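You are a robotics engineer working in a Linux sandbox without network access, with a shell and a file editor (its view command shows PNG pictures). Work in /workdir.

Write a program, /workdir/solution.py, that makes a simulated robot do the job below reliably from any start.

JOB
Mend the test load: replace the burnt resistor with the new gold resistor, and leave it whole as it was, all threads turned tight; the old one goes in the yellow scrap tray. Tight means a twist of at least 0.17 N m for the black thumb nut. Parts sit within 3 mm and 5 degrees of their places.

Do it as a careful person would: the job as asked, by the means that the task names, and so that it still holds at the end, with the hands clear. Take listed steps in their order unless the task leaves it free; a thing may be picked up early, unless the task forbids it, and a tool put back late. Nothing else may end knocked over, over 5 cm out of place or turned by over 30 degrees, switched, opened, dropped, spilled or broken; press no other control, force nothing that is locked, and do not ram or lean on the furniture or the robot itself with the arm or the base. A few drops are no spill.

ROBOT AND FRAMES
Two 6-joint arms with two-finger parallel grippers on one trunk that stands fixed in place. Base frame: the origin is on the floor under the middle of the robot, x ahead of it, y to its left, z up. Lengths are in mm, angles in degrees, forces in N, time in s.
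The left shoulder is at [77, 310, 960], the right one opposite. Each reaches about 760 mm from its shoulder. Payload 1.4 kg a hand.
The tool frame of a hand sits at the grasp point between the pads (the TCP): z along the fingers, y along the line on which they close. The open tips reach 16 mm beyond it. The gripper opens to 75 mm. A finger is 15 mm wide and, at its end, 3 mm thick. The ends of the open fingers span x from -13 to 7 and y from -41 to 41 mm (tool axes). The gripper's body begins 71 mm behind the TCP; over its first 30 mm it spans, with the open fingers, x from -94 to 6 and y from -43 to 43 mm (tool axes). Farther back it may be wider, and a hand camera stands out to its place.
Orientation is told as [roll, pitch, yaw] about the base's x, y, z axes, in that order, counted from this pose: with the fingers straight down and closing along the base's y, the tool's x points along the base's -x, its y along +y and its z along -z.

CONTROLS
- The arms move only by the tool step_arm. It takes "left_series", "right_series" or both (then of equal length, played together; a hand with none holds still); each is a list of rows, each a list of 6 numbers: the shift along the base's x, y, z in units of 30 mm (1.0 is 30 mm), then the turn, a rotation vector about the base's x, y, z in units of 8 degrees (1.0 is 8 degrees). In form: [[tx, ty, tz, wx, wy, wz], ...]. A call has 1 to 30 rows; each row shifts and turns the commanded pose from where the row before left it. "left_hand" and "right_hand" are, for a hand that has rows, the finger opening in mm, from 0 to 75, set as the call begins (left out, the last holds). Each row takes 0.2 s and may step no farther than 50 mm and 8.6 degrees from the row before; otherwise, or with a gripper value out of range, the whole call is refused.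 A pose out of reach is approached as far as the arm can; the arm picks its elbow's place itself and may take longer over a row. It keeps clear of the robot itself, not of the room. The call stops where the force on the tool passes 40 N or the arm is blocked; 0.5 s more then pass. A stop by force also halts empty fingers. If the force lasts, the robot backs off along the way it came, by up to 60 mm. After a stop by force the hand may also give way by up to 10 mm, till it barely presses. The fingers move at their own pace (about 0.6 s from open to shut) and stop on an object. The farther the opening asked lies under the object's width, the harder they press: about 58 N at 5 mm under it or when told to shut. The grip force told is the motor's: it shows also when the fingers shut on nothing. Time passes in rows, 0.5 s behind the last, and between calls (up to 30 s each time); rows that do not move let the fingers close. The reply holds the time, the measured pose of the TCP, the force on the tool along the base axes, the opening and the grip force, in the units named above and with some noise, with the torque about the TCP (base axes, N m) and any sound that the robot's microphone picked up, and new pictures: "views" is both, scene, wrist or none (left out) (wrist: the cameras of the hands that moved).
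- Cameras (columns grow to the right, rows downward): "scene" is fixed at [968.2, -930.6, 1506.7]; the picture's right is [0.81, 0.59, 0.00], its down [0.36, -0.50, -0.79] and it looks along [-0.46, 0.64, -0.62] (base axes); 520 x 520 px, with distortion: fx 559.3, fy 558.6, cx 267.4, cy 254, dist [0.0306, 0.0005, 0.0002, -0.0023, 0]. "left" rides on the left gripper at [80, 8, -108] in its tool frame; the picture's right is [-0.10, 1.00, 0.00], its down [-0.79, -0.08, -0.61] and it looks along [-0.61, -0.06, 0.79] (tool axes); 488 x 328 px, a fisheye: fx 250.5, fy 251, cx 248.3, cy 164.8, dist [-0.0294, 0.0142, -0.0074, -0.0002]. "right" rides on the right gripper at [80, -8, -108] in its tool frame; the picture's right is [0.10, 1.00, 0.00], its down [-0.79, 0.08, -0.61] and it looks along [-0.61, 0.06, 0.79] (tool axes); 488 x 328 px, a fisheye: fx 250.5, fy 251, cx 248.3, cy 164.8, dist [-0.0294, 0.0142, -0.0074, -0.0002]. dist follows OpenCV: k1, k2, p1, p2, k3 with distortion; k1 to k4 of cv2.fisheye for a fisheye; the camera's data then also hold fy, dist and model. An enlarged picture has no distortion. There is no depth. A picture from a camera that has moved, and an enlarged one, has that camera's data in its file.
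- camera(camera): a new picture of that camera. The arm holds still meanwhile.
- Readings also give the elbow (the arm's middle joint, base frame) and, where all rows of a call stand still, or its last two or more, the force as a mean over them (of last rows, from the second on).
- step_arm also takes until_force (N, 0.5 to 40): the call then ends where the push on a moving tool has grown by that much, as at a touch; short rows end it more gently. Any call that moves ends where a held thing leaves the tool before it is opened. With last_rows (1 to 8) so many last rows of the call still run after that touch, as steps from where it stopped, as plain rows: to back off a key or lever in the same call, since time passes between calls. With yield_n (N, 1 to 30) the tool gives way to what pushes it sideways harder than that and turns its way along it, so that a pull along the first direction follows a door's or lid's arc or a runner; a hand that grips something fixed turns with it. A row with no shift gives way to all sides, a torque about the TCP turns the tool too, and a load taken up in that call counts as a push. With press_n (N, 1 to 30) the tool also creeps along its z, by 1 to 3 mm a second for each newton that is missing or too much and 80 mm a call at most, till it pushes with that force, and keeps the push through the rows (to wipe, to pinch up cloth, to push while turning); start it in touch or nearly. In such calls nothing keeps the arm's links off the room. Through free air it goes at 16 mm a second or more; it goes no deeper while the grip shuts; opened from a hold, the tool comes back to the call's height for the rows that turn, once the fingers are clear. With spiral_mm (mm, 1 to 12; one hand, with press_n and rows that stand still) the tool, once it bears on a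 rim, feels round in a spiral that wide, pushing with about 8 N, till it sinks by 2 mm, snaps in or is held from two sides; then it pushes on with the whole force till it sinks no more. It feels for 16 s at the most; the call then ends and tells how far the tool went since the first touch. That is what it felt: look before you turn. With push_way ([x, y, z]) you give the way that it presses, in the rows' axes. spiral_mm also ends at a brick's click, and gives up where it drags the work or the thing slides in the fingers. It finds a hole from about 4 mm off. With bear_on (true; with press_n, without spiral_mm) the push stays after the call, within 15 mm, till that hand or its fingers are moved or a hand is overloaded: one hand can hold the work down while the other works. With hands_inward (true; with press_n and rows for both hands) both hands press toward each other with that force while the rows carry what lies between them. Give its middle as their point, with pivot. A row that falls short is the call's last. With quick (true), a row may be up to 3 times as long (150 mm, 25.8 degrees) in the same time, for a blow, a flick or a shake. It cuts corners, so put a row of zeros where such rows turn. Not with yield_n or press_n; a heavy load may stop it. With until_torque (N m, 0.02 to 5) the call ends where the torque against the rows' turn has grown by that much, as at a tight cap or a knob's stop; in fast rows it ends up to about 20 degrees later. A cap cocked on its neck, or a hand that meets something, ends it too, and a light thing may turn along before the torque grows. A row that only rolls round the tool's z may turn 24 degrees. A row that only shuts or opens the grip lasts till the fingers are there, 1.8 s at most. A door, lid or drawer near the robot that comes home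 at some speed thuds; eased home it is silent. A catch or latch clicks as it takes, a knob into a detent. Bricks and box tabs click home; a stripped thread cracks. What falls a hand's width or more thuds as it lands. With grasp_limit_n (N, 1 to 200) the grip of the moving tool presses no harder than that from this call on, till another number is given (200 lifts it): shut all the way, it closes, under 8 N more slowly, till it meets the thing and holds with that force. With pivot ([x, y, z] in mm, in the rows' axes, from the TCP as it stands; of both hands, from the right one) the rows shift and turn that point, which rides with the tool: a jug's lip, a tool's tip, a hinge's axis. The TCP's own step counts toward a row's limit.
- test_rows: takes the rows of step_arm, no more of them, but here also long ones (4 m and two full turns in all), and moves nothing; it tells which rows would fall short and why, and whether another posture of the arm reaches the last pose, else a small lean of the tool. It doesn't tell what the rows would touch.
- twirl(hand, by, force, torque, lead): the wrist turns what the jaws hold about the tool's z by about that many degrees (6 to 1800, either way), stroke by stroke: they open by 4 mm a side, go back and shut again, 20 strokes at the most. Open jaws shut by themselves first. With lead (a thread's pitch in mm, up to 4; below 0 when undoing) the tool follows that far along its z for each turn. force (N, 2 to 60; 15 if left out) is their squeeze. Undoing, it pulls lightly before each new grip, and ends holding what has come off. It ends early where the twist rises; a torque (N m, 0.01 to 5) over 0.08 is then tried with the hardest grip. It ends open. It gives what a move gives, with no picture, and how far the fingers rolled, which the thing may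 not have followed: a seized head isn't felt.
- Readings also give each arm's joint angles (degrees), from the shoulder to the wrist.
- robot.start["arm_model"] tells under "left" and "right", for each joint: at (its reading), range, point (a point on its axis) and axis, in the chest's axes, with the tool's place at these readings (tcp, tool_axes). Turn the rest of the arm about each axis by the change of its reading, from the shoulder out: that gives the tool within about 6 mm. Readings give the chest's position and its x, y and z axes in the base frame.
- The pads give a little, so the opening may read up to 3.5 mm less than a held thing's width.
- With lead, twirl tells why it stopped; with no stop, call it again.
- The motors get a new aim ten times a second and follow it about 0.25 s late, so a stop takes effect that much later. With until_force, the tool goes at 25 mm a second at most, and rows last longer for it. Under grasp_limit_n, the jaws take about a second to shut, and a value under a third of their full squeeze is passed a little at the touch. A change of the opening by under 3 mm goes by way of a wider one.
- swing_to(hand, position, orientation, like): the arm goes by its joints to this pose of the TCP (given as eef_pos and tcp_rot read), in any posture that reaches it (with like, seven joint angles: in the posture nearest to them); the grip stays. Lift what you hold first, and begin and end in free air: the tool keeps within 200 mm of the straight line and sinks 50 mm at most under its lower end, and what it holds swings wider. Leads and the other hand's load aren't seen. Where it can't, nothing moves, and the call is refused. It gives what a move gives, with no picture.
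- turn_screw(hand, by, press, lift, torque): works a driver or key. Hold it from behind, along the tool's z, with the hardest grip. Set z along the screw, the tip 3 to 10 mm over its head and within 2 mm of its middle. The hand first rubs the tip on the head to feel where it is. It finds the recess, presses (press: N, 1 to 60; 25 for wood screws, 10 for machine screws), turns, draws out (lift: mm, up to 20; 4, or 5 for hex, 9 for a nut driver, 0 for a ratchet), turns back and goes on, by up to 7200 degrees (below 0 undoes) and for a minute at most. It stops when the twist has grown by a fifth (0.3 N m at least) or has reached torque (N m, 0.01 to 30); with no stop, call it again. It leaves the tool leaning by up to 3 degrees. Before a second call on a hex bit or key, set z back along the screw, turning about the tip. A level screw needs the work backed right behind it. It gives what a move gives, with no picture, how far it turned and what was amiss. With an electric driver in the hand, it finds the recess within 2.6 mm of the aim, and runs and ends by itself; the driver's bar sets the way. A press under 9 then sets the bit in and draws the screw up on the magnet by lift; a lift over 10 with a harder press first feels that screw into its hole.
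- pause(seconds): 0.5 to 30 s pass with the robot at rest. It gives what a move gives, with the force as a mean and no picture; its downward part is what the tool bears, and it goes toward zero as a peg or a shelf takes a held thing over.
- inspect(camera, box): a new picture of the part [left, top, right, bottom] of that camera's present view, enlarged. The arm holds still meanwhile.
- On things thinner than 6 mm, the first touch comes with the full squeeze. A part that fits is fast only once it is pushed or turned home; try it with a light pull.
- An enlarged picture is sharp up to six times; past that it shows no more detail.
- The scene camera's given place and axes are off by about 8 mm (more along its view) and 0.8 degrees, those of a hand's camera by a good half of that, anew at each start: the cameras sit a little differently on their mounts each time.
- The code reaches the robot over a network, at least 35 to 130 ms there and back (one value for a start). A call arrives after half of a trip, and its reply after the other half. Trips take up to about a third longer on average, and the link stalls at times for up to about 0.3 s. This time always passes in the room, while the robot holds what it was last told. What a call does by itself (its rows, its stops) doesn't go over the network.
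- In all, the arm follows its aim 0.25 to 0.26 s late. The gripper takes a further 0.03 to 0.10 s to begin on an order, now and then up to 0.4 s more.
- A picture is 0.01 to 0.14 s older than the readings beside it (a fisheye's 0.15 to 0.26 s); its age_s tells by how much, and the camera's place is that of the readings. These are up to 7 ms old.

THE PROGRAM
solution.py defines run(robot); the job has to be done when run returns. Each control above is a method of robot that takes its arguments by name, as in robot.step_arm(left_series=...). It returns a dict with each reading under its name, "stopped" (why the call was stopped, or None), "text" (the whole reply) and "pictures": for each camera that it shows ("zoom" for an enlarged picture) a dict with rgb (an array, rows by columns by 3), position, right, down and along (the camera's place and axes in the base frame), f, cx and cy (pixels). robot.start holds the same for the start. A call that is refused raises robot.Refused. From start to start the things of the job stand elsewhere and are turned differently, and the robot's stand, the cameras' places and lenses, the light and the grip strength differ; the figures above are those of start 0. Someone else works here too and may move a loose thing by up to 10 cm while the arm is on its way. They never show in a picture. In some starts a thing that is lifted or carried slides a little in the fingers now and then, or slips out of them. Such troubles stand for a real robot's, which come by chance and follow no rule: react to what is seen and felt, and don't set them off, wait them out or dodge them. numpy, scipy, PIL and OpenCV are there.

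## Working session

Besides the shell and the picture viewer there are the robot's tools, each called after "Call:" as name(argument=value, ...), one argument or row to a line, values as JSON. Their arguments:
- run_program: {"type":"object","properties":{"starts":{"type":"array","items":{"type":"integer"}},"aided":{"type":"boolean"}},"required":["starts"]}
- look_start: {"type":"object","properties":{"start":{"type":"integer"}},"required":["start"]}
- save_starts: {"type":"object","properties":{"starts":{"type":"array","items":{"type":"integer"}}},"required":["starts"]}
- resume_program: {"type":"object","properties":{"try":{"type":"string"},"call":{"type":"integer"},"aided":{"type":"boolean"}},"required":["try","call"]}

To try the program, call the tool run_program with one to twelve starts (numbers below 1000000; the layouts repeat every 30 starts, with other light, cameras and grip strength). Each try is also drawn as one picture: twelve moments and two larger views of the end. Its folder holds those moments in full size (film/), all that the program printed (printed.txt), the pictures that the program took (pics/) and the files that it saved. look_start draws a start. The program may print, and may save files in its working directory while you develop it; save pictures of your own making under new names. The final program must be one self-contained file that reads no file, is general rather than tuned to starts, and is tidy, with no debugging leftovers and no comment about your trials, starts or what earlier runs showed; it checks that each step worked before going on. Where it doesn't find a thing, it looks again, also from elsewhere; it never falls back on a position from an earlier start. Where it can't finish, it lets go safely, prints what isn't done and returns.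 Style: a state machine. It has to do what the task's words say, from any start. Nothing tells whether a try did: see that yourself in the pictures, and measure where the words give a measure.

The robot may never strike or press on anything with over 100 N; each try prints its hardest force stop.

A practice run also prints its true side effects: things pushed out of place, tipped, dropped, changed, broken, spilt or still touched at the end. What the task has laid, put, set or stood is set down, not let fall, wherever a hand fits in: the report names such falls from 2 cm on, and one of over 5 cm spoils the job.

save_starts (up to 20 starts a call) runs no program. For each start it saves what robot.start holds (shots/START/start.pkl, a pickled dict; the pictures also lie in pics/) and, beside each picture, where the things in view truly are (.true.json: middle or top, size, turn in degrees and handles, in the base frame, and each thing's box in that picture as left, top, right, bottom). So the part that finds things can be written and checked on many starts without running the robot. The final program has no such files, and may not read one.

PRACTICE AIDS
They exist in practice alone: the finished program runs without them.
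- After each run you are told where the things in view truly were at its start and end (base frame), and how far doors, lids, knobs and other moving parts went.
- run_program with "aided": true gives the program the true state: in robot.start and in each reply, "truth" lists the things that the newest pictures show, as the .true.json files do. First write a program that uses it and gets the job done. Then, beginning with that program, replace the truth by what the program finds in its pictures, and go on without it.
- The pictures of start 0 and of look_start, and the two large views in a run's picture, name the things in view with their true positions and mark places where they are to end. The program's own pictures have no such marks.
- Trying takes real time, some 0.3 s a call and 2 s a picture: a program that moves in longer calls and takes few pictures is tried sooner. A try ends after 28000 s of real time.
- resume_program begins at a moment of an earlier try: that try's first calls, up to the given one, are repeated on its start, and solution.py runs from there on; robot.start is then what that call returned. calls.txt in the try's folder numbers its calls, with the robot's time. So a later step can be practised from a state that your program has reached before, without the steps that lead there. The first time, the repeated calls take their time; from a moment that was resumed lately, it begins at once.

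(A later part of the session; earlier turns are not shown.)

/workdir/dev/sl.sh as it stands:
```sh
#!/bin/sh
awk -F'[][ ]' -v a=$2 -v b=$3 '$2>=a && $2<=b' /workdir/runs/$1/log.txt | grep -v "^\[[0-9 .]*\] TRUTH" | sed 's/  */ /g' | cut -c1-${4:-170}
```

Call:
run_program(
  starts=[11,12,15,17,19,20,21,23,26,27,8,18],
  aided=true,
)

```text
start 11: the program ran to its end; ended at 1503 s after 806 calls; force stops 0; side effects: none; picture: runs/018_start11/film.png
truly, at the start (base frame, mm): black heat sink middle [410.0, 0.0, 844.0], turned -90.0 degrees; red vented cover middle [410.0, 0.0, 864.0], turned -90.0 degrees; gold resistor middle [410.0, 42.0, 826.0], turned -90.0 degrees; gold resistor middle [476.0, 167.0, 818.0], turned 16.0 degrees; gold resistor middle [410.0, -42.0, 826.0], turned -90.0 degrees; black thumb nut middle [410.0, 72.0, 863.0], turned -90.0 degrees; black thumb nut middle [410.0, -72.0, 863.0], turned -90.0 degrees; burnt resistor middle [410.0, 0.0, 826.0], turned -90.0 degrees; scrap tray top [410.0, -175.0, 812.0], turned -90.0 degrees; yellow scrap tray middle [410.0, -175.0, 821.0], turned -90.0 degrees; test load case middle [410.0, 0.0, 835.0], turned -90.0 degrees; teal kit board middle [400.0, 0.0, 806.0], turned -90.0 degrees; coin cell marked B middle [553.0, 264.0, 802.0], turned 30.0 degrees; coin cell marked A middle [565.0, 300.0, 802.0], turned 30.0 degrees; coin cell marked C middle [565.0, 228.0, 802.0], turned 30.0 degrees; coin cell tester middle [590.0, 420.0, 811.0], turned -90.0 degrees
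truly, at the end (base frame, mm): black heat sink middle [410.0, 0.0, 844.0], turned -90.0 degrees; red vented cover middle [401.0, 122.0, 855.0], turned -101.0 degrees; gold resistor middle [410.0, 42.0, 826.0], turned -90.0 degrees; gold resistor middle [476.0, 167.0, 818.0], turned 15.0 degrees; gold resistor middle [410.0, -42.0, 826.0], turned -90.0 degrees; black thumb nut middle [359.0, 153.0, 815.0], turned -52.0 degrees; burnt resistor middle [410.0, 0.0, 826.0], turned -90.0 degrees; scrap tray top [410.0, -175.0, 812.0], turned -90.0 degrees; test load case middle [410.0, 0.0, 835.0], turned -90.0 degrees; teal kit board middle [400.0, 0.0, 806.0], turned -90.0 degrees; yellow scrap tray middle [410.0, -175.0, 821.0], turned -90.0 degrees; coin cell marked C middle [565.0, 228.0, 802.0], turned 30.0 degrees; coin cell marked B middle [553.0, 264.0, 802.0], turned 30.0 degrees; test load leaflet middle [385.0, -576.0, 933.0], turned -92.0 degrees; coin cell marked A middle [565.0, 300.0, 802.0], turned 30.0 degrees; mini USB plug middle [696.0, 74.0, 811.0], turned -178.0 degrees
truly, parts that move: power source slide switch slides from 0 (shut) to 3 (open) mm: 0 at the start, 0 to 0 on the way, 0 at the end; BTN0 button slides from 0 (shut) to 1 (open) mm: -0 at the start, -0 to -0 on the way, -0 at the end; BTN1 button slides from 0 (shut) to 1 (open) mm: -0 at the start, -0 to -0 on the way, -0 at the end; tester contact arm turns from -40 (shut) to 0 (open) degrees: -40 at the start, -40 to -40 on the way, -40 at the end
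Could not take off the left thumb nut: forced drop
Could not take off the right thumb nut: forced drop
Could not take off the right thumb nut: forced drop
Could not take off the right thumb nut: there is no way to take hold of the right thumb nut
Could not take off the cover: forced drop
Could not take off the cover: the cover is not to be found
Could not take off the cover: the cover is not to be found
Could not take off the cover: the cover is not to be found
Could not take off the cover: the cover is not to be found
Could not take off the cover: the cover is not to be found
Could not take off the cover: the cover is not to be found
Could not take off the cover: the cover is not to be found
CRASH , line 1999, in f
    if DBG.get('clock',0)>CAP or _os.path.exists('/workdir/tmp/ABORT') or _os.path.exists('ABORT'): raise RuntimeError('aborted')
                                                                                                    ^^^^^^^^^^^^^^^^^^^^^^^^^^^^^
RuntimeError: aborted

start 12: the program ran to its end; ended at 1501 s after 936 calls; force stops 0; side effects: none; picture: runs/018_start12/film.png
truly, at the start (base frame, mm): black heat sink middle [410.0, 100.0, 844.0], turned -90.0 degrees; red vented cover middle [410.0, 100.0, 864.0], turned -90.0 degrees; gold resistor middle [410.0, 142.0, 826.0], turned -90.0 degrees; gold resistor middle [382.0, 269.0, 818.0], turned -105.0 degrees; black thumb nut middle [410.0, 172.0, 863.0], turned -90.0 degrees; black thumb nut middle [410.0, 28.0, 863.0], turned -90.0 degrees; burnt resistor middle [410.0, 100.0, 826.0], turned -90.0 degrees; scrap tray top [410.0, -75.0, 812.0], turned -90.0 degrees; test load case middle [410.0, 100.0, 835.0], turned -90.0 degrees; teal kit board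 middle [400.0, 100.0, 806.0], turned -90.0 degrees; yellow scrap tray middle [410.0, -75.0, 821.0], turned -90.0 degrees; coin cell marked C middle [565.0, 328.0, 802.0], turned 30.0 degrees; coin cell marked B middle [553.0, 364.0, 802.0], turned 30.0 degrees; flux pen middle [526.0, -286.0, 806.0], turned -88.0 degrees; flux brush middle [581.0, -154.0, 806.0], turned -10.0 degrees; coin cell marked A middle [565.0, 400.0, 802.0], turned 30.0 degrees
truly, at the end (base frame, mm): black heat sink middle [410.0, 100.0, 844.0], turned -90.0 degrees; red vented cover middle [409.0, 100.0, 864.0], turned -90.0 degrees; gold resistor middle [410.0, 142.0, 826.0], turned -90.0 degrees; gold resistor middle [410.0, 100.0, 826.0], turned -90.0 degrees; gold resistor middle [410.0, 58.0, 826.0], turned -90.0 degrees; black thumb nut middle [436.0, 231.0, 815.0], turned 12.0 degrees; black thumb nut middle [463.0, 301.0, 815.0], turned -169.0 degrees; burnt resistor middle [385.0, -82.0, 821.0], turned -19.0 degrees; scrap tray top [410.0, -75.0, 812.0], turned -90.0 degrees; test load case middle [410.0, 100.0, 835.0], turned -90.0 degrees; teal kit board middle [400.0, 100.0, 806.0], turned -90.0 degrees; coin cell marked C middle [565.0, 328.0, 802.0], turned 30.0 degrees; coin cell marked B middle [553.0, 364.0, 802.0], turned 30.0 degrees; test load leaflet middle [397.0, -489.0, 933.0], turned -91.0 degrees; yellow scrap tray middle [410.0, -75.0, 821.0], turned -90.0 degrees; coin cell marked A middle [565.0, 400.0, 802.0], turned 30.0 degrees
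truly, parts that move: tester contact arm turns from -40 (shut) to 0 (open) degrees: -40 at the start, -40 to -40 on the way, -40 at the end; LOG key slides from 0 (shut) to 2 (open) mm: -0 at the start, -0 to -0 on the way, -0 at the end; PING key slides from 0 (shut) to 2 (open) mm: -0 at the start, -0 to -0 on the way, -0 at the end; METER key slides from 0 (shut) to 2 (open) mm: -0 at the start, -0 to -0 on the way, -0 at the end; SAVE key slides from 0 (shut) to 2 (open) mm: -0 at the start, -0 to -0 on the way, -0 at the end; FLASH key slides from 0 (shut) to 2 (open) mm: -0 at the start, -0 to -0 on the way, -0 at the end; HALT key slides from 0 (shut) to 2 (open) mm: -0 at the start, -0 to -0 on the way, -0 at the end; console power switch turns from -12 (shut) to 12 (open) degrees: 12 at the start, 12 to 12 on the way, 12 at the end
Could not take off the right thumb nut: forced drop
Could not take off the right thumb nut: the right thumb nut does not show where it should be
Could not take out the heat sink: forced drop
Could not take out the heat sink: forced drop
Could not take out the heat sink: the heat sink does not show where it should be
Could not take out the heat sink: there is no way to take hold of the heat sink
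Could not take out the heat sink: there is no way to take hold of the heat sink
Could not take out the heat sink: there is no way to take hold of the heat sink
Could not put the burnt resistor in the scrap tray: forced drop
Could not fit the cover: the cover does not show where it should be
Could not fit the cover: the cover is not to be found
Could not fit the cover: the cover is not to be found
Could not fit the cover: the cover is not to be found
CRASH , line 1999, in f
    if DBG.get('clock',0)>CAP or _os.path.exists('/workdir/tmp/ABORT') or _os.path.exists('ABORT'): raise RuntimeError('aborted')
                                                                                                    ^^^^^^^^^^^^^^^^^^^^^^^^^^^^^
RuntimeError: aborted

start 15: the program ran to its end; ended at 1040 s after 544 calls; force stops 0; side effects: none; picture: runs/018_start15/film.png
truly, at the start (base frame, mm): black heat sink middle [410.0, 0.0, 844.0], turned -90.0 degrees; red vented cover middle [410.0, 0.0, 864.0], turned -90.0 degrees; gold resistor middle [410.0, 42.0, 826.0], turned -90.0 degrees; gold resistor middle [439.0, 143.0, 818.0], turned -179.0 degrees; black thumb nut middle [410.0, 72.0, 863.0], turned -90.0 degrees; black thumb nut middle [410.0, -72.0, 863.0], turned -90.0 degrees; scrap tray top [410.0, -175.0, 812.0], turned -90.0 degrees; yellow scrap tray middle [410.0, -175.0, 821.0], turned -90.0 degrees; test load case middle [410.0, 0.0, 835.0], turned -90.0 degrees; teal kit board middle [400.0, 0.0, 806.0], turned -90.0 degrees; flux brush middle [581.0, -254.0, 806.0], turned -10.0 degrees; flux pen middle [526.0, -386.0, 806.0], turned -88.0 degrees; coin cell marked C middle [565.0, 228.0, 802.0], turned 30.0 degrees; coin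 cell marked B middle [553.0, 264.0, 802.0], turned 30.0 degrees; coin cell marked A middle [565.0, 300.0, 802.0], turned 30.0 degrees; test load leaflet middle [388.0, -571.0, 933.0], turned -89.0 degrees
truly, at the end (base frame, mm): black heat sink middle [410.0, 0.0, 844.0], turned -90.0 degrees; red vented cover middle [376.0, 268.0, 818.0], turned -91.0 degrees; gold resistor middle [410.0, 42.0, 826.0], turned -90.0 degrees; gold resistor middle [439.0, 143.0, 818.0], turned -179.0 degrees; gold resistor middle [410.0, -42.0, 826.0], turned -90.0 degrees; black thumb nut middle [389.0, 130.0, 815.0], turned -8.0 degrees; black thumb nut middle [338.0, 129.0, 815.0], turned 1.0 degrees; burnt resistor middle [410.0, 0.0, 826.0], turned -90.0 degrees; scrap tray top [410.0, -175.0, 812.0], turned -90.0 degrees; coin cell marked B middle [553.0, 264.0, 802.0], turned 30.0 degrees; coin cell marked C middle [565.0, 228.0, 802.0], turned 30.0 degrees; coin cell marked A middle [565.0, 300.0, 802.0], turned 30.0 degrees; test load case middle [410.0, 0.0, 835.0], turned -90.0 degrees; teal kit board middle [400.0, 0.0, 806.0], turned -90.0 degrees; coin cell tester middle [590.0, 420.0, 811.0], turned -90.0 degrees; yellow scrap tray middle [410.0, -175.0, 821.0], turned -90.0 degrees
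truly, parts that move: power source slide switch slides from 0 (shut) to 3 (open) mm: 0 at the start, 0 to 0 on the way, 0 at the end; tester contact arm turns from -40 (shut) to 0 (open) degrees: -40 at the start, -40 to -40 on the way, -40 at the end
Could not take off the cover: forced drop
Could not take off the cover: the cover is not to be found
Could not take off the cover: the cover is not to be found
Could not take off the cover: the cover is not to be found
Could not take off the cover: the cover is not to be found
Could not take off the cover: the cover is not to be found
Could not take off the cover: the cover is not to be found
Could not take off the cover: the cover does not show where it should be
Not done: take off the cover; find the burnt resistor; take out the heat sink; read the labels; put the burnt resistor in the scrap tray; fit the new resistor; fit the heat sink; fit the cover; fit the left thumb nut; fit the right thumb nut; take the hand clear

start 17: the program ran to its end; ended at 1500 s after 1021 calls; force stops 0; side effects: ld nut is still touched; picture: runs/018_start17/film.png
truly, at the start (base frame, mm): black heat sink middle [410.0, 0.0, 844.0], turned -90.0 degrees; red vented cover middle [410.0, 0.0, 864.0], turned -90.0 degrees; gold resistor middle [322.0, 103.0, 818.0], turned -145.0 degrees; black thumb nut middle [410.0, 72.0, 863.0], turned -90.0 degrees; black thumb nut middle [410.0, -72.0, 863.0], turned -90.0 degrees; scrap tray top [410.0, -175.0, 812.0], turned -90.0 degrees; yellow scrap tray middle [410.0, -175.0, 821.0], turned -90.0 degrees; test load case middle [410.0, 0.0, 835.0], turned -90.0 degrees; teal kit board middle [400.0, 0.0, 806.0], turned -90.0 degrees; flux brush middle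 [581.0, -254.0, 806.0], turned -10.0 degrees; flux pen middle [526.0, -386.0, 806.0], turned -88.0 degrees; coin cell marked C middle [565.0, 228.0, 802.0], turned 30.0 degrees; coin cell marked B middle [553.0, 264.0, 802.0], turned 30.0 degrees; coin cell marked A middle [565.0, 300.0, 802.0], turned 30.0 degrees; alcohol dispenser middle [690.0, -235.0, 842.0], turned -90.0 degrees; blue heat mat middle [600.0, -385.0, 801.0], turned -90.0 degrees
truly, at the end (base frame, mm): black heat sink middle [410.0, -1.0, 844.0], turned -90.0 degrees; red vented cover middle [411.0, -1.0, 864.0], turned -90.0 degrees; gold resistor middle [410.0, 42.0, 826.0], turned -90.0 degrees; gold resistor middle [410.0, 0.0, 826.0], turned -90.0 degrees; gold resistor middle [410.0, -42.0, 826.0], turned -90.0 degrees; black thumb nut middle [410.0, 72.0, 863.0], turned 44.0 degrees; black thumb nut middle [410.0, -72.0, 868.0], turned -67.0 degrees; burnt resistor middle [382.0, -160.0, 832.0], turned -90.0 degrees; scrap tray top [410.0, -175.0, 812.0], turned -90.0 degrees; test load case middle [410.0, 0.0, 835.0], turned -90.0 degrees; teal kit board middle [400.0, 0.0, 806.0], turned -90.0 degrees; yellow scrap tray middle [410.0, -175.0, 821.0], turned -90.0 degrees; flux brush middle [581.0, -254.0, 806.0], turned -10.0 degrees; dark red radio development board middle [698.0, 4.0, 808.0], turned 2.0 degrees; radio module middle [724.0, -26.0, 817.0], turned 2.0 degrees; mini USB plug middle [696.0, 74.0, 811.0], turned -178.0 degrees
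truly, parts that move: power source slide switch slides from 0 (shut) to 3 (open) mm: 0 at the start, 0 to 0 on the way, 0 at the end; BTN0 button slides from 0 (shut) to 1 (open) mm: -0 at the start, -0 to -0 on the way, -0 at the end; BTN1 button slides from 0 (shut) to 1 (open) mm: -0 at the start, -0 to -0 on the way, -0 at the end; tester contact arm turns from -40 (shut) to 0 (open) degrees: -40 at the start, -40 to -40 on the way, -40 at the end
Could not put the burnt resistor in the scrap tray: forced drop
Could not fit the new resistor: forced drop
Could not fit the new resistor: forced drop
Could not fit the new resistor: forced drop
Could not fit the new resistor: forced drop
CRASH , line 1999, in f
    if DBG.get('clock',0)>CAP or _os.path.exists('/workdir/tmp/ABORT') or _os.path.exists('ABORT'): raise RuntimeError('aborted')
                                                                                                    ^^^^^^^^^^^^^^^^^^^^^^^^^^^^^
RuntimeError: aborted

start 19: the program ran to its end; ended at 1501 s after 1007 calls; force stops 0; side effects: none; picture: runs/018_start19/film.png
truly, at the start (base frame, mm): black heat sink middle [460.0, 50.0, 844.0], turned -90.0 degrees; red vented cover middle [460.0, 50.0, 864.0], turned -90.0 degrees; gold resistor middle [460.0, 92.0, 826.0], turned -90.0 degrees; gold resistor middle [485.0, 264.0, 818.0], turned 19.0 degrees; black thumb nut middle [460.0, 122.0, 863.0], turned -90.0 degrees; black thumb nut middle [460.0, -22.0, 863.0], turned -90.0 degrees; burnt resistor middle [460.0, 50.0, 826.0], turned -90.0 degrees; scrap tray top [460.0, -125.0, 812.0], turned -90.0 degrees; test load case middle [460.0, 50.0, 835.0], turned -90.0 degrees; teal kit board middle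 [450.0, 50.0, 806.0], turned -90.0 degrees; yellow scrap tray middle [460.0, -125.0, 821.0], turned -90.0 degrees; coin cell marked C middle [615.0, 278.0, 802.0], turned 30.0 degrees; coin cell marked B middle [603.0, 314.0, 802.0], turned 30.0 degrees; coin cell marked A middle [615.0, 350.0, 802.0], turned 30.0 degrees; flux pen middle [576.0, -336.0, 806.0], turned -88.0 degrees
truly, at the end (base frame, mm): black heat sink middle [459.0, 49.0, 844.0], turned -90.0 degrees; red vented cover middle [458.0, 463.0, 812.0], turned -90.0 degrees; gold resistor middle [460.0, 91.0, 826.0], turned -90.0 degrees; gold resistor middle [460.0, 49.0, 826.0], turned -90.0 degrees; gold resistor middle [460.0, 7.0, 826.0], turned -90.0 degrees; black thumb nut middle [459.0, 179.0, 815.0], turned 12.0 degrees; black thumb nut middle [518.0, 185.0, 815.0], turned 20.0 degrees; burnt resistor middle [460.0, -129.0, 822.0], turned -134.0 degrees; scrap tray top [460.0, -126.0, 812.0], turned -90.0 degrees; coin cell tester middle [640.0, 470.0, 811.0], turned -90.0 degrees; tester contact arm middle [650.0, 494.0, 834.0], turned to -40.0 degrees (shut -40.0, open 0.0); coin cell marked A middle [615.0, 350.0, 802.0], turned 30.0 degrees; coin cell marked B middle [603.0, 314.0, 802.0], turned 30.0 degrees; coin cell marked C middle [615.0, 278.0, 802.0], turned 30.0 degrees; bronze pocket drive middle [720.0, 340.0, 804.0], turned -78.0 degrees; memory stick middle [747.0, 504.0, 804.0], turned -11.0 degrees
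truly, parts that move: tester contact arm turns from -40 (shut) to 0 (open) degrees: -40 at the start, -40 to -40 on the way, -40 at the end; power source slide switch slides from 0 (shut) to 3 (open) mm: 0 at the start, 0 to 0 on the way, 0 at the end
Could not fit the new resistor: forced drop
Could not fit the new resistor: the arm was stopped: stopped in row 22 (left hand): the held thing left the tool; the commanded pose is now the measured one
Could not fit the new resistor: the arm was stopped: stopped in row 1 (left hand): the held thing left the tool; the commanded pose is now the measured one
Could not fit the new resistor: forced drop
Could not fit the new resistor: forced drop
Could not fit the new resistor: the new resistor does not show where it should be
Could not fit the new resistor: forced drop
Could not fit the new resistor: forced drop
Could not fit the new resistor: forced drop
CRASH , line 1999, in f
    if DBG.get('clock',0)>CAP or _os.path.exists('/workdir/tmp/ABORT') or _os.path.exists('ABORT'): raise RuntimeError('aborted')
                                                                                                    ^^^^^^^^^^^^^^^^^^^^^^^^^^^^^
RuntimeError: aborted

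start 20: the program ran to its end; ended at 1501 s after 968 calls; force stops 0; side effects: none; picture: runs/018_start20/film.png
truly, at the start (base frame, mm): black heat sink middle [510.0, 100.0, 844.0], turned -90.0 degrees; red vented cover middle [510.0, 100.0, 864.0], turned -90.0 degrees; gold resistor middle [510.0, 142.0, 826.0], turned -90.0 degrees; gold resistor middle [417.0, 220.0, 818.0], turned 37.0 degrees; gold resistor middle [510.0, 58.0, 826.0], turned -90.0 degrees; black thumb nut middle [510.0, 172.0, 863.0], turned -90.0 degrees; black thumb nut middle [510.0, 28.0, 863.0], turned -90.0 degrees; burnt resistor middle [510.0, 100.0, 826.0], turned -90.0 degrees; scrap tray top [510.0, -75.0, 812.0], turned -90.0 degrees; test load leaflet middle [487.0, -433.0, 933.0], turned -88.0 degrees; yellow scrap tray middle [510.0, -75.0, 821.0], turned -90.0 degrees; test load case middle [510.0, 100.0, 835.0], turned -90.0 degrees; teal kit board middle [500.0, 100.0, 806.0], turned -90.0 degrees; flux pen middle [626.0, -285.0, 806.0], turned -88.0 degrees; blue heat mat middle [700.0, -285.0, 801.0], turned -90.0 degrees; blue repair board middle [705.0, -285.0, 804.0], turned -90.0 degrees
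truly, at the end (base frame, mm): black heat sink middle [512.0, 378.0, 808.0], turned 0.0 degrees; red vented cover middle [507.0, 514.0, 812.0], turned -90.0 degrees; gold resistor middle [510.0, 142.0, 826.0], turned -90.0 degrees; gold resistor middle [510.0, 100.0, 826.0], turned -90.0 degrees; gold resistor middle [510.0, 58.0, 826.0], turned -90.0 degrees; black thumb nut middle [511.0, 231.0, 815.0], turned -66.0 degrees; black thumb nut middle [565.0, 232.0, 815.0], turned 19.0 degrees; burnt resistor middle [514.0, -81.0, 822.0], turned -135.0 degrees; scrap tray top [510.0, -75.0, 812.0], turned -90.0 degrees; coin cell marked B middle [653.0, 364.0, 802.0], turned 30.0 degrees; coin cell marked A middle [665.0, 400.0, 802.0], turned 30.0 degrees; coin cell marked C middle [665.0, 328.0, 802.0], turned 30.0 degrees; test load leaflet middle [487.0, -433.0, 933.0], turned -88.0 degrees; coin cell tester middle [690.0, 520.0, 811.0], turned -90.0 degrees; tester contact arm middle [699.0, 544.0, 834.0], turned to -40.0 degrees (shut -40.0, open 0.0); bronze pocket drive middle [770.0, 390.0, 804.0], turned -78.0 degrees
truly, parts that move: development board RESET button slides from 0 (shut) to 1 (open) mm: -0 at the start, -0 to -0 on the way, -0 at the end; BTN0 button slides from 0 (shut) to 1 (open) mm: -0 at the start, -0 to -0 on the way, -0 at the end; tester contact arm turns from -40 (shut) to 0 (open) degrees: -40 at the start, -40 to -40 on the way, -40 at the end; power source slide switch slides from 0 (shut) to 3 (open) mm: 0 at the start, 0 to 0 on the way, 0 at the end
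Could not fit the new resistor: forced drop
Could not fit the new resistor: the fingers met something
Could not fit the new resistor: forced drop
Could not fit the new resistor: the new resistor does not show where it should be
Could not fit the new resistor: forced drop
Could not fit the heat sink: forced drop
Could not fit the heat sink: forced drop
Could not fit the heat sink: there is no way to take hold of the heat sink
Could not fit the heat sink: forced drop
CRASH , line 1999, in f
    if DBG.get('clock',0)>CAP or _os.path.exists('/workdir/tmp/ABORT') or _os.path.exists('ABORT'): raise RuntimeError('aborted')
                                                                                                    ^^^^^^^^^^^^^^^^^^^^^^^^^^^^^
RuntimeError: aborted

start 21: the program ran to its end; ended at 972 s after 533 calls; force stops 0; side effects: none; picture: runs/018_start21/film.png
truly, at the start (base frame, mm): black heat sink middle [360.0, 100.0, 844.0], turned -90.0 degrees; red vented cover middle [360.0, 100.0, 864.0], turned -90.0 degrees; gold resistor middle [360.0, 142.0, 826.0], turned -90.0 degrees; gold resistor middle [314.0, 310.0, 818.0], turned -13.0 degrees; gold resistor middle [360.0, 58.0, 826.0], turned -90.0 degrees; black thumb nut middle [360.0, 172.0, 863.0], turned -90.0 degrees; black thumb nut middle [360.0, 28.0, 863.0], turned -90.0 degrees; burnt resistor middle [360.0, 100.0, 826.0], turned -90.0 degrees; scrap tray top [360.0, -75.0, 812.0], turned -90.0 degrees; flux pen middle [476.0, -285.0, 806.0], turned -88.0 degrees; blue heat mat middle [550.0, -285.0, 801.0], turned -90.0 degrees; blue repair board middle [555.0, -285.0, 804.0], turned -90.0 degrees; flux brush middle [531.0, -153.0, 806.0], turned -10.0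 degrees; clogged fume filter middle [680.0, -272.0, 882.0], turned -90.0 degrees; soldering iron cord middle [608.0, -453.0, 807.0]; fume fan middle [700.0, -272.0, 869.0], turned -90.0 degrees
truly, at the end (base frame, mm): black heat sink middle [370.0, 225.0, 846.0], turned -67.0 degrees; red vented cover middle [324.0, 513.0, 812.0], turned -90.0 degrees; gold resistor middle [361.0, 142.0, 826.0], turned -90.0 degrees; gold resistor middle [361.0, 100.0, 826.0], turned -90.0 degrees; gold resistor middle [361.0, 58.0, 826.0], turned -90.0 degrees; black thumb nut middle [363.0, 233.0, 815.0], turned 5.0 degrees; black thumb nut middle [314.0, 233.0, 815.0], turned 5.0 degrees; burnt resistor middle [360.0, -81.0, 822.0], turned -135.0 degrees; scrap tray top [361.0, -75.0, 812.0], turned -90.0 degrees; flux pen middle [476.0, -285.0, 806.0], turned -88.0 degrees; blue heat mat middle [550.0, -285.0, 801.0], turned -90.0 degrees; blue repair board middle [555.0, -285.0, 804.0], turned -90.0 degrees; flux brush middle [531.0, -153.0, 806.0], turned -10.0 degrees; clogged fume filter middle [680.0, -272.0, 882.0], turned -90.0 degrees; soldering iron cord middle [608.0, -453.0, 807.0]; fume fan middle [700.0, -272.0, 869.0], turned -90.0 degrees
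truly, parts that move: tester contact arm turns from -40 (shut) to 0 (open) degrees: -40 at the start, -40 to -40 on the way, -40 at the end; fume fan switch turns from -12 (shut) to 12 (open) degrees: -12 at the start, -12 to -12 on the way, -12 at the end
Could not take off the cover: something lies in the way
Could not fit the heat sink: forced drop
Could not fit the heat sink: the heat sink does not show where it should be
Could not fit the heat sink: the heat sink does not show where it should be
Could not fit the heat sink: the heat sink does not show where it should be
Could not fit the heat sink: the heat sink does not show where it should be
Could not fit the heat sink: there is no way to take hold of the heat sink
Could not fit the heat sink: the heat sink does not show where it should be
Could not fit the heat sink: there is no way to take hold of the heat sink
Not done: fit the heat sink; fit the cover; fit the left thumb nut; fit the right thumb nut; take the hand clear

start 23: the program ran to its end; ended at 1501 s after 947 calls; force stops 0; side effects: none; picture: runs/018_start23/film.png
truly, at the start (base frame, mm): black heat sink middle [410.0, 0.0, 844.0], turned -90.0 degrees; red vented cover middle [410.0, 0.0, 864.0], turned -90.0 degrees; gold resistor middle [410.0, 42.0, 826.0], turned -90.0 degrees; gold resistor middle [310.0, 114.0, 817.0], turned 109.0 degrees; gold resistor middle [410.0, -42.0, 826.0], turned -90.0 degrees; black thumb nut middle [410.0, 72.0, 863.0], turned -90.0 degrees; black thumb nut middle [410.0, -72.0, 863.0], turned -90.0 degrees; burnt resistor middle [410.0, 0.0, 826.0], turned -90.0 degrees; scrap tray top [410.0, -175.0, 812.0], turned -90.0 degrees; yellow scrap tray middle [410.0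, -175.0, 821.0], turned -90.0 degrees; test load case middle [410.0, 0.0, 835.0], turned -90.0 degrees; teal kit board middle [400.0, 0.0, 806.0], turned -90.0 degrees; coin cell marked C middle [565.0, 228.0, 802.0], turned 30.0 degrees; coin cell marked B middle [553.0, 264.0, 802.0], turned 30.0 degrees; flux brush middle [581.0, -254.0, 806.0], turned -10.0 degrees; flux pen middle [526.0, -386.0, 806.0], turned -88.0 degrees
truly, at the end (base frame, mm): black heat sink middle [410.0, -1.0, 844.0], turned -90.0 degrees; red vented cover middle [408.0, 142.0, 850.0], turned -92.0 degrees; gold resistor middle [410.0, 41.0, 826.0], turned -90.0 degrees; gold resistor middle [410.0, -1.0, 826.0], turned -90.0 degrees; gold resistor middle [410.0, -43.0, 826.0], turned -90.0 degrees; black thumb nut middle [409.0, 131.0, 815.0], turned -85.0 degrees; black thumb nut middle [458.0, 133.0, 815.0], turned -54.0 degrees; burnt resistor middle [412.0, -182.0, 821.0], turned -174.0 degrees; scrap tray top [410.0, -175.0, 812.0], turned -90.0 degrees; coin cell marked B middle [553.0, 264.0, 802.0], turned 30.0 degrees; coin cell marked A middle [565.0, 300.0, 802.0], turned 30.0 degrees; coin cell marked C middle [565.0, 228.0, 802.0], turned 30.0 degrees; yellow scrap tray middle [410.0, -175.0, 821.0], turned -90.0 degrees; coin cell tester middle [590.0, 420.0, 811.0], turned -90.0 degrees; tester contact arm middle [600.0, 444.0, 834.0], turned to -40.0 degrees (shut -40.0, open 0.0); test load case middle [410.0, -1.0, 835.0], turned -90.0 degrees
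truly, parts that move: BTN1 button slides from 0 (shut) to 1 (open) mm: -0 at the start, -0 to -0 on the way, -0 at the end; power source slide switch slides from 0 (shut) to 3 (open) mm: 0 at the start, 0 to 0 on the way, 0 at the end; tester contact arm turns from -40 (shut) to 0 (open) degrees: -40 at the start, -40 to -40 on the way, -40 at the end; BTN0 button slides from 0 (shut) to 1 (open) mm: -0 at the start, -0 to -0 on the way, -0 at the end
Could not put the burnt resistor in the scrap tray: the scrap tray does not show where it should be
Could not put the burnt resistor in the scrap tray: the fingers do not hold the burnt resistor
Could not fit the cover: forced drop
Could not fit the cover: the cover is not to be found
Could not fit the cover: the cover is not to be found
Could not fit the cover: the cover is not to be found
Could not fit the cover: the cover is not to be found
Could not fit the cover: the cover is not to be found
Could not fit the cover: the cover is not to be found
Could not fit the cover: the cover is not to be found
CRASH , line 1999, in f
    if DBG.get('clock',0)>CAP or _os.path.exists('/workdir/tmp/ABORT') or _os.path.exists('ABORT'): raise RuntimeError('aborted')
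                                                                                                    ^^^^^^^^^^^^^^^^^^^^^^^^^^^^^
RuntimeError: aborted

start 26: the program ran to its end; ended at 965 s after 620 calls; force stops 0; side effects: none; picture: runs/018_start26/film.png
truly, at the start (base frame, mm): black heat sink middle [410.0, 100.0, 844.0], turned -90.0 degrees; red vented cover middle [410.0, 100.0, 864.0], turned -90.0 degrees; gold resistor middle [392.0, 315.0, 818.0], turned -113.0 degrees; black thumb nut middle [410.0, 172.0, 863.0], turned -90.0 degrees; black thumb nut middle [410.0, 28.0, 863.0], turned -90.0 degrees; scrap tray top [410.0, -75.0, 812.0], turned -90.0 degrees; flux pen middle [526.0, -285.0, 806.0], turned -88.0 degrees; yellow scrap tray middle [410.0, -75.0, 821.0], turned -90.0 degrees; flux brush middle [581.0, -153.0, 806.0], turned -10.0 degrees; blue heat mat middle [600.0, -285.0, 801.0], turned -90.0 degrees; blue repair board middle [605.0, -285.0, 804.0], turned -90.0 degrees; test load case middle [410.0, 100.0, 835.0], turned -90.0 degrees; test load leaflet middle [385.0, -483.0, 933.0], turned -89.0 degrees; teal kit board middle [400.0, 100.0, 806.0], turned -90.0 degrees; alcohol dispenser middle [690.0, -135.0, 842.0], turned -90.0 degrees; clogged fume filter middle [730.0, -272.0, 882.0], turned -90.0 degrees
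truly, at the end (base frame, mm): black heat sink middle [410.0, 379.0, 808.0], turned 1.0 degrees; red vented cover middle [409.0, 515.0, 812.0], turned -90.0 degrees; gold resistor middle [410.0, 142.0, 826.0], turned -90.0 degrees; gold resistor middle [368.0, 283.0, 818.0], turned -28.0 degrees; gold resistor middle [410.0, 58.0, 826.0], turned -90.0 degrees; black thumb nut middle [407.0, 233.0, 815.0], turned -15.0 degrees; black thumb nut middle [456.0, 231.0, 815.0], turned 63.0 degrees; burnt resistor middle [399.0, -65.0, 821.0], turned -168.0 degrees; scrap tray top [410.0, -75.0, 812.0], turned -90.0 degrees; flux pen middle [526.0, -285.0, 806.0], turned -88.0 degrees; yellow scrap tray middle [410.0, -75.0, 821.0], turned -90.0 degrees; test load case middle [410.0, 100.0, 835.0], turned -90.0 degrees; teal kit board middle [400.0, 100.0, 806.0], turned -90.0 degrees; coin cell marked C middle [565.0, 328.0, 802.0], turned 30.0 degrees; coin cell marked B middle [553.0, 364.0, 802.0], turned 30.0 degrees; flux brush middle [581.0, -153.0, 806.0], turned -10.0 degrees
truly, parts that move: tester contact arm turns from -40 (shut) to 0 (open) degrees: -40 at the start, -40 to -40 on the way, -40 at the end
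Could not put the burnt resistor in the scrap tray: forced drop
Could not put the burnt resistor in the scrap tray: the fingers met something
Could not put the burnt resistor in the scrap tray: the fingers met something
Could not put the burnt resistor in the scrap tray: the fingers met something
Could not put the burnt resistor in the scrap tray: the fingers met something
Could not put the burnt resistor in the scrap tray: forced drop
Could not fit the new resistor: forced drop
Could not fit the new resistor: forced drop
Could not fit the new resistor: something lies in the way
Could not fit the new resistor: something lies in the way
Could not fit the new resistor: something lies in the way
Could not fit the new resistor: something lies in the way
Could not fit the new resistor: something lies in the way
Could not fit the new resistor: something lies in the way
Could not fit the new resistor: something lies in the way
Could not fit the new resistor: something lies in the way
Could not fit the new resistor: something lies in the way
Not done: fit the new resistor; fit the heat sink; fit the cover; fit the left thumb nut; fit the right thumb nut; take the hand clear

start 27: the program ran to its end; ended at 1013 s after 532 calls; force stops 0; side effects: none; picture: runs/018_start27/film.png
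truly, at the start (base frame, mm): black heat sink middle [460.0, 100.0, 844.0], turned -90.0 degrees; red vented cover middle [460.0, 100.0, 864.0], turned -90.0 degrees; gold resistor middle [460.0, 142.0, 826.0], turned -90.0 degrees; gold resistor middle [427.0, 232.0, 818.0], turned 77.0 degrees; black thumb nut middle [460.0, 172.0, 863.0], turned -90.0 degrees; black thumb nut middle [460.0, 28.0, 863.0], turned -90.0 degrees; burnt resistor middle [460.0, 100.0, 826.0], turned -90.0 degrees; scrap tray top [460.0, -75.0, 812.0], turned -90.0 degrees; test load case middle [460.0, 100.0, 835.0], turned -90.0 degrees; teal kit board middle [450.0, 100.0, 806.0], turned -90.0 degrees; yellow scrap tray middle [460.0, -75.0, 821.0], turned -90.0 degrees; test load leaflet middle [425.0, -420.0, 933.0], turned -90.0 degrees; flux pen middle [576.0, -286.0, 806.0], turned -88.0 degrees; flux brush middle [631.0, -154.0, 806.0], turned -10.0 degrees
truly, at the end (base frame, mm): black heat sink middle [460.0, 100.0, 844.0], turned -90.0 degrees; red vented cover middle [459.0, 367.0, 824.0], turned -91.0 degrees; gold resistor middle [460.0, 142.0, 826.0], turned -90.0 degrees; gold resistor middle [427.0, 232.0, 818.0], turned 77.0 degrees; gold resistor middle [460.0, 58.0, 826.0], turned -90.0 degrees; black thumb nut middle [495.0, 231.0, 815.0], turned 11.0 degrees; black thumb nut middle [468.0, 275.0, 816.0], turned -76.0 degrees; burnt resistor middle [460.0, 100.0, 826.0], turned -90.0 degrees; scrap tray top [460.0, -75.0, 812.0], turned -90.0 degrees; yellow scrap tray middle [460.0, -75.0, 821.0], turned -90.0 degrees; test load leaflet middle [425.0, -420.0, 933.0], turned -90.0 degrees; test load case middle [460.0, 100.0, 835.0], turned -90.0 degrees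; teal kit board middle [450.0, 100.0, 806.0], turned -90.0 degrees; flux brush middle [631.0, -154.0, 806.0], turned -10.0 degrees; flux pen middle [576.0, -286.0, 806.0], turned -88.0 degrees
truly, parts that move: power source slide switch slides from 0 (shut) to 3 (open) mm: 0 at the start, 0 to 0 on the way, 0 at the end; BTN0 button slides from 0 (shut) to 1 (open) mm: -0 at the start, -0 to -0 on the way, -0 at the end; tester contact arm turns from -40 (shut) to 0 (open) degrees: -40 at the start, -40 to -40 on the way, -40 at the end
Could not take off the cover: forced drop
Could not take off the cover: the cover is not to be found
Could not take off the cover: the cover is not to be found
Could not take off the cover: the cover is not to be found
Could not take off the cover: the cover is not to be found
Could not take off the cover: the cover is not to be found
Could not take off the cover: the cover is not to be found
Could not take off the cover: the cover is not to be found
Could not take off the cover: the cover is not to be found
Not done: take off the cover; find the burnt resistor; take out the heat sink; read the labels; put the burnt resistor in the scrap tray; fit the new resistor; fit the heat sink; fit the cover; fit the left thumb nut; fit the right thumb nut; take the hand clear

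start 8: the program ran to its end; ended at 1122 s after 696 calls; force stops 0; side effects: none; picture: runs/018_start8/film.png
truly, at the start (base frame, mm): black heat sink middle [410.0, 150.0, 844.0], turned -90.0 degrees; red vented cover middle [410.0, 150.0, 864.0], turned -90.0 degrees; gold resistor middle [292.0, 111.0, 809.0], turned 177.0 degrees; black thumb nut middle [410.0, 222.0, 863.0], turned -90.0 degrees; black thumb nut middle [410.0, 78.0, 863.0], turned -90.0 degrees; scrap tray top [410.0, -25.0, 812.0], turned -90.0 degrees; test load leaflet middle [388.0, -417.0, 933.0], turned -89.0 degrees; test load case middle [410.0, 150.0, 835.0], turned -90.0 degrees; teal kit board middle [400.0, 150.0, 806.0], turned -90.0 degrees; yellow scrap tray middle [410.0, -25.0, 821.0], turned -90.0 degrees; flux pen middle [526.0, -235.0, 806.0], turned -88.0 degrees
truly, at the end (base frame, mm): black heat sink middle [414.0, 432.0, 808.0], turned 0.0 degrees; red vented cover middle [412.0, 567.0, 812.0], turned -90.0 degrees; gold resistor middle [410.0, 192.0, 826.0], turned -90.0 degrees; gold resistor middle [442.0, 347.0, 818.0], turned -69.0 degrees; gold resistor middle [410.0, 108.0, 826.0], turned -90.0 degrees; black thumb nut middle [410.0, 282.0, 815.0], turned 11.0 degrees; black thumb nut middle [360.0, 282.0, 815.0], turned 11.0 degrees; burnt resistor middle [411.0, -26.0, 822.0], turned -135.0 degrees; scrap tray top [410.0, -25.0, 812.0], turned -90.0 degrees; coin cell marked B middle [553.0, 414.0, 802.0], turned 30.0 degrees; coin cell marked A middle [565.0, 450.0, 802.0], turned 30.0 degrees; test load leaflet middle [388.0, -417.0, 933.0], turned -89.0 degrees; test load case middle [410.0, 150.0, 835.0], turned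 -90.0 degrees; teal kit board middle [400.0, 150.0, 806.0], turned -90.0 degrees; bronze pocket drive middle [670.0, 440.0, 804.0], turned -78.0 degrees; coin cell tester middle [590.0, 570.0, 811.0], turned -90.0 degrees
truly, parts that move: tester contact arm turns from -40 (shut) to 0 (open) degrees: -40 at the start, -40 to -40 on the way, -40 at the end; power source slide switch slides from 0 (shut) to 3 (open) mm: 0 at the start, 0 to 0 on the way, 0 at the end; FLASH key slides from 0 (shut) to 2 (open) mm: -0 at the start, -0 to -0 on the way, -0 at the end
Could not find the new resistor and lay it face up: the arm was stopped: stopped in row 11 (left hand): the held thing left the tool; the commanded pose is now the measured one
Could not find the new resistor and lay it face up: the fingers met something
Could not find the new resistor and lay it face up: the fingers met something
Could not find the new resistor and lay it face up: the arm was stopped: stopped in row 4 (left hand): the held thing left the tool; the commanded pose is now the measured one
Could not fit the new resistor: forced drop
Could not fit the new resistor: forced drop
Could not fit the new resistor: something lies in the way
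Could not fit the new resistor: something lies in the way
Could not fit the new resistor: something lies in the way
Could not fit the new resistor: something lies in the way
Could not fit the new resistor: something lies in the way
Could not fit the new resistor: something lies in the way
Could not fit the new resistor: something lies in the way
Could not fit the new resistor: something lies in the way
Could not fit the new resistor: something lies in the way
Not done: fit the new resistor; fit the heat sink; fit the cover; fit the left thumb nut; fit the right thumb nut; take the hand clear

start 18: the program ran to its end; ended at 1500 s after 972 calls; force stops 0; side effects: none; picture: runs/018_start18/film.png
truly, at the start (base frame, mm): black heat sink middle [510.0, 100.0, 844.0], turned -90.0 degrees; red vented cover middle [510.0, 100.0, 864.0], turned -90.0 degrees; gold resistor middle [510.0, 142.0, 826.0], turned -90.0 degrees; gold resistor middle [513.0, 357.0, 809.0], turned 142.0 degrees; black thumb nut middle [510.0, 172.0, 863.0], turned -90.0 degrees; black thumb nut middle [510.0, 28.0, 863.0], turned -90.0 degrees; burnt resistor middle [510.0, 100.0, 826.0], turned -90.0 degrees; scrap tray top [510.0, -75.0, 812.0], turned -90.0 degrees; yellow scrap tray middle [510.0, -75.0, 821.0], turned -90.0 degrees; test load case middle [510.0, 100.0, 835.0], turned -90.0 degrees; teal kit board middle [500.0, 100.0, 806.0], turned -90.0 degrees
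truly, at the end (base frame, mm): black heat sink middle [511.0, 99.0, 844.0], turned -90.0 degrees; red vented cover middle [511.0, 99.0, 864.0], turned -90.0 degrees; gold resistor middle [510.0, 141.0, 826.0], turned -90.0 degrees; gold resistor middle [510.0, 99.0, 826.0], turned -90.0 degrees; gold resistor middle [510.0, 57.0, 826.0], turned -90.0 degrees; black thumb nut middle [527.0, 231.0, 815.0], turned -97.0 degrees; black thumb nut middle [464.0, 231.0, 815.0], turned -18.0 degrees; burnt resistor middle [516.0, -79.0, 822.0], turned -135.0 degrees; scrap tray top [510.0, -75.0, 812.0], turned -90.0 degrees; tester contact arm middle [700.0, 544.0, 834.0], turned to -40.0 degrees (shut -40.0, open 0.0); coin cell tester middle [690.0, 520.0, 811.0], turned -90.0 degrees; coin cell marked A middle [665.0, 400.0, 802.0], turned 30.0 degrees; coin cell marked B middle [653.0, 364.0, 802.0], turned 30.0 degrees; coin cell marked C middle [665.0, 328.0, 802.0], turned 30.0 degrees; test load leaflet middle [499.0, -483.0, 933.0], turned -90.0 degrees; bronze pocket drive middle [770.0, 390.0, 804.0], turned -78.0 degrees
truly, parts that move: tester contact arm turns from -40 (shut) to 0 (open) degrees: -40 at the start, -40 to -40 on the way, -40 at the end; power source slide switch slides from 0 (shut) to 3 (open) mm: 0 at the start, 0 to 0 on the way, 0 at the end; BTN1 button slides from 0 (shut) to 1 (open) mm: -0 at the start, -0 to -0 on the way, -0 at the end; coin cell clip spring slides from 0 (shut) to 1 (open) mm: -0 at the start, -0 to -0 on the way, -0 at the end
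Could not fit the cover: the cover is not to be found
Could not fit the cover: the cover is not to be found
Could not fit the cover: the cover is not to be found
Could not fit the cover: the cover is not to be found
Could not fit the cover: the cover is not to be found
Could not fit the cover: the cover is not to be found
Could not fit the cover: the cover is not to be found
CRASH , line 1999, in f
    if DBG.get('clock',0)>CAP or _os.path.exists('/workdir/tmp/ABORT') or _os.path.exists('ABORT'): raise RuntimeError('aborted')
                                                                                                    ^^^^^^^^^^^^^^^^^^^^^^^^^^^^^
RuntimeError: aborted
```

```bash
cd /workdir; cat > dev/ev.sh <<'E'
#!/bin/sh
# dev/ev.sh RUN from to [cols]: events
awk -F'[][ ]' -v a=$2 -v b=$3 '$2>=a && $2<=b' /workdir/runs/$1/log.txt | grep -E "\] +(OUT|SEE|CLUES|WAY|convinces|PRINT|DROP|STOP|SOUND)" | sed 's/  */ /g; s/array//g; s/np.float64//g; s/\.0\b//g' | cut -c1-${4:-170}
E
chmod +x dev/ev.sh; grep -n "PRINT" runs/018_start18/log.txt | head -3; grep "STATE" runs/018_start18/log.txt | grep "fit the cover" | head -14 | cut -c1-80
```

```text
883:[553 900.7] PRINT Could not fit the cover: the cover is not to be found
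969:[599 970.9] PRINT Could not fit the cover: the cover is not to be found
1196:[728 1145.7] PRINT Could not fit the cover: the cover is not to be found
[465 779.5] STATE begin | fit the cover tries 0
[465 779.5] STATE put_in | fit the cover tries 0.25
[467 784.1] STATE approach | fit the cover tries 0.25
[472 790.9] STATE grasp | fit the cover tries 0.25
[478 799.9] STATE lift | fit the cover tries 0.25
[482 804.5] STATE carry | fit the cover tries 0.25
[484 809.4] STATE insert | fit the cover tries 0.25
[503 829.1] STATE let_go | fit the cover tries 0.25
[506 833.1] STATE begin | fit the cover tries 0.25
[506 833.1] STATE put_in | fit the cover tries 0.5
[553 900.7] STATE recover | fit the cover tries 1.5
[555 903.0] STATE begin | fit the cover tries 1.5
[555 903.0] STATE put_in | fit the cover tries 1.75
[599 970.9] STATE recover | fit the cover tries 2.75
```

```bash
cd /workdir; dev/sl.sh 018_start18 503 520 150 | grep -v "arm\|go at\|travel" | head -30; echo; grep -n "fit COVER" runs/018_start18/log.txt | sed -n 1,12p | cut -c1-150 | sed 's/  */ /g'
```

```text
[503 829.1] insert.feel at [ 0.6 -1.1 67. ] [-0. 22. -0.] err [ 0.2 -1.4 3.6 -0.2 0.1 -0.2] F [ 2.6 -1.5 7.7] M [-0.03 0.19 -0.01] w 55.3 32.1
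[503 829.1] STATE let_go | fit the cover tries 0.25
[504 830.2] let_go.relax at [ 0.5 -1.9 69.1] [-0. 22. -0.] err [-0.1 -0.8 2.1 -0. -0.1 -0. ] F [-4. 1.8 -1.7] M [-0.03 -0.01 -0.04] w 55.3 33.1
[505 831.5] let_go.open at [ 1.6 -2.4 70.1] [-0. 22. -0.] err [ 1. -1.2 3. -0.2 -0.3 -0.1] F [ 0. -1. 1.2] M [ 0.01 0. -0.03] w 71.7 0.0
[506 833.1] STATE begin | fit the cover tries 0.25
[506 833.1] STATE put_in | fit the cover tries 0.5
[508 835.6] fit case12 [-2.79 -2.19 5.3 ] [-0.11 -0.58 -0.4 ] d [-2.79 -2.19 5.3 ] sup 0.57 154
[509 835.6] fit case12 [0. 0. 0.] [0. 0. 0.] d [0. 0. 0.] sup 0.0 0
[511 837.9] CLUES cover [[18.0, -15.0]] [1.3 1.36 1.58]
[513 841.2] fit case12 [0. 0. 0.] [0. 0. 0.] d [0. 0. 0.] sup 0.0 0
[514 841.2] fit case12 [0. 0. 0.] [0. 0. 0.] d [0. 0. 0.] sup 0.0 0
[517 844.9] fit case12 [-3.68 -2.23 5.51] [-0.32 -0.71 -0.44] d [-3.68 -2.23 5.51] sup 0.5 156
[518 844.9] fit case12 [0. 0. 0.] [0. 0. 0.] d [0. 0. 0.] sup 0.0 0

9:[3 4.0] fit COVER [504.07 73.55 872.17] [-1.97 -1.17 -3.41] d [ 7.62 1.44 -7.39] sup 0.94 313
10:[3 4.0] fit COVER [504.07 73.54 872.17] [-1.98 -1.17 -3.42] d [ 0.01 -0. -0.01] sup 0.94 313
16:[5 6.5] fit COVER [ 2.66 13.25 49.89] [ 0.17 -0.53 -0.08] d [ 2.66 13.25 -2.11] sup 0.99 410
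18:[7 9.6] fit COVER [-1.58 3.41 50.34] [-0.13 -0.29 -0.06] d [-1.58 3.41 -1.66] sup 0.97 390
20:[9 13.4] fit COVER [ 0.39 -2.87 53.45] [ 0.25 -0.04 -0.09] d [ 0.39 -2.87 1.45] sup 0.98 380
30:[13 19.8] fit COVER [-0.43 1.33 52.65] [-0.1 0.19 0.07] d [-0.43 1.33 0.65] sup 0.99 387
144:[62 104.0] fit COVER [ 2. -0.07 52.01] [-0.05 -0.17 0.02] d [ 2. -0.07 0.01] sup 0.99 357
151:[67 112.1] fit COVER [-1.1 -0.17 52.07] [0.29 0.37 0.03] d [-1.1 -0.17 0.07] sup 0.9 328
153:[69 113.6] fit COVER [-1.23 -2.5 51.54] [ 0.03 -0.04 -0.27] d [-1.23 -2.5 -0.46] sup 0.91 267
155:[71 117.4] fit COVER [ 2.87 0.25 52.73] [-0.18 -0.64 -0.01] d [2.87 0.25 0.73] sup 0.92 297
157:[73 121.3] fit COVER [-0.94 1.43 51.45] [0.4 0.58 0.21] d [-0.94 1.43 -0.55] sup 0.91 304
162:[78 135.1] fit COVER [-0.13 0.88 52.17] [-0.13 0.07 0.06] d [-0.13 0.88 0.17] sup 0.93 241
```

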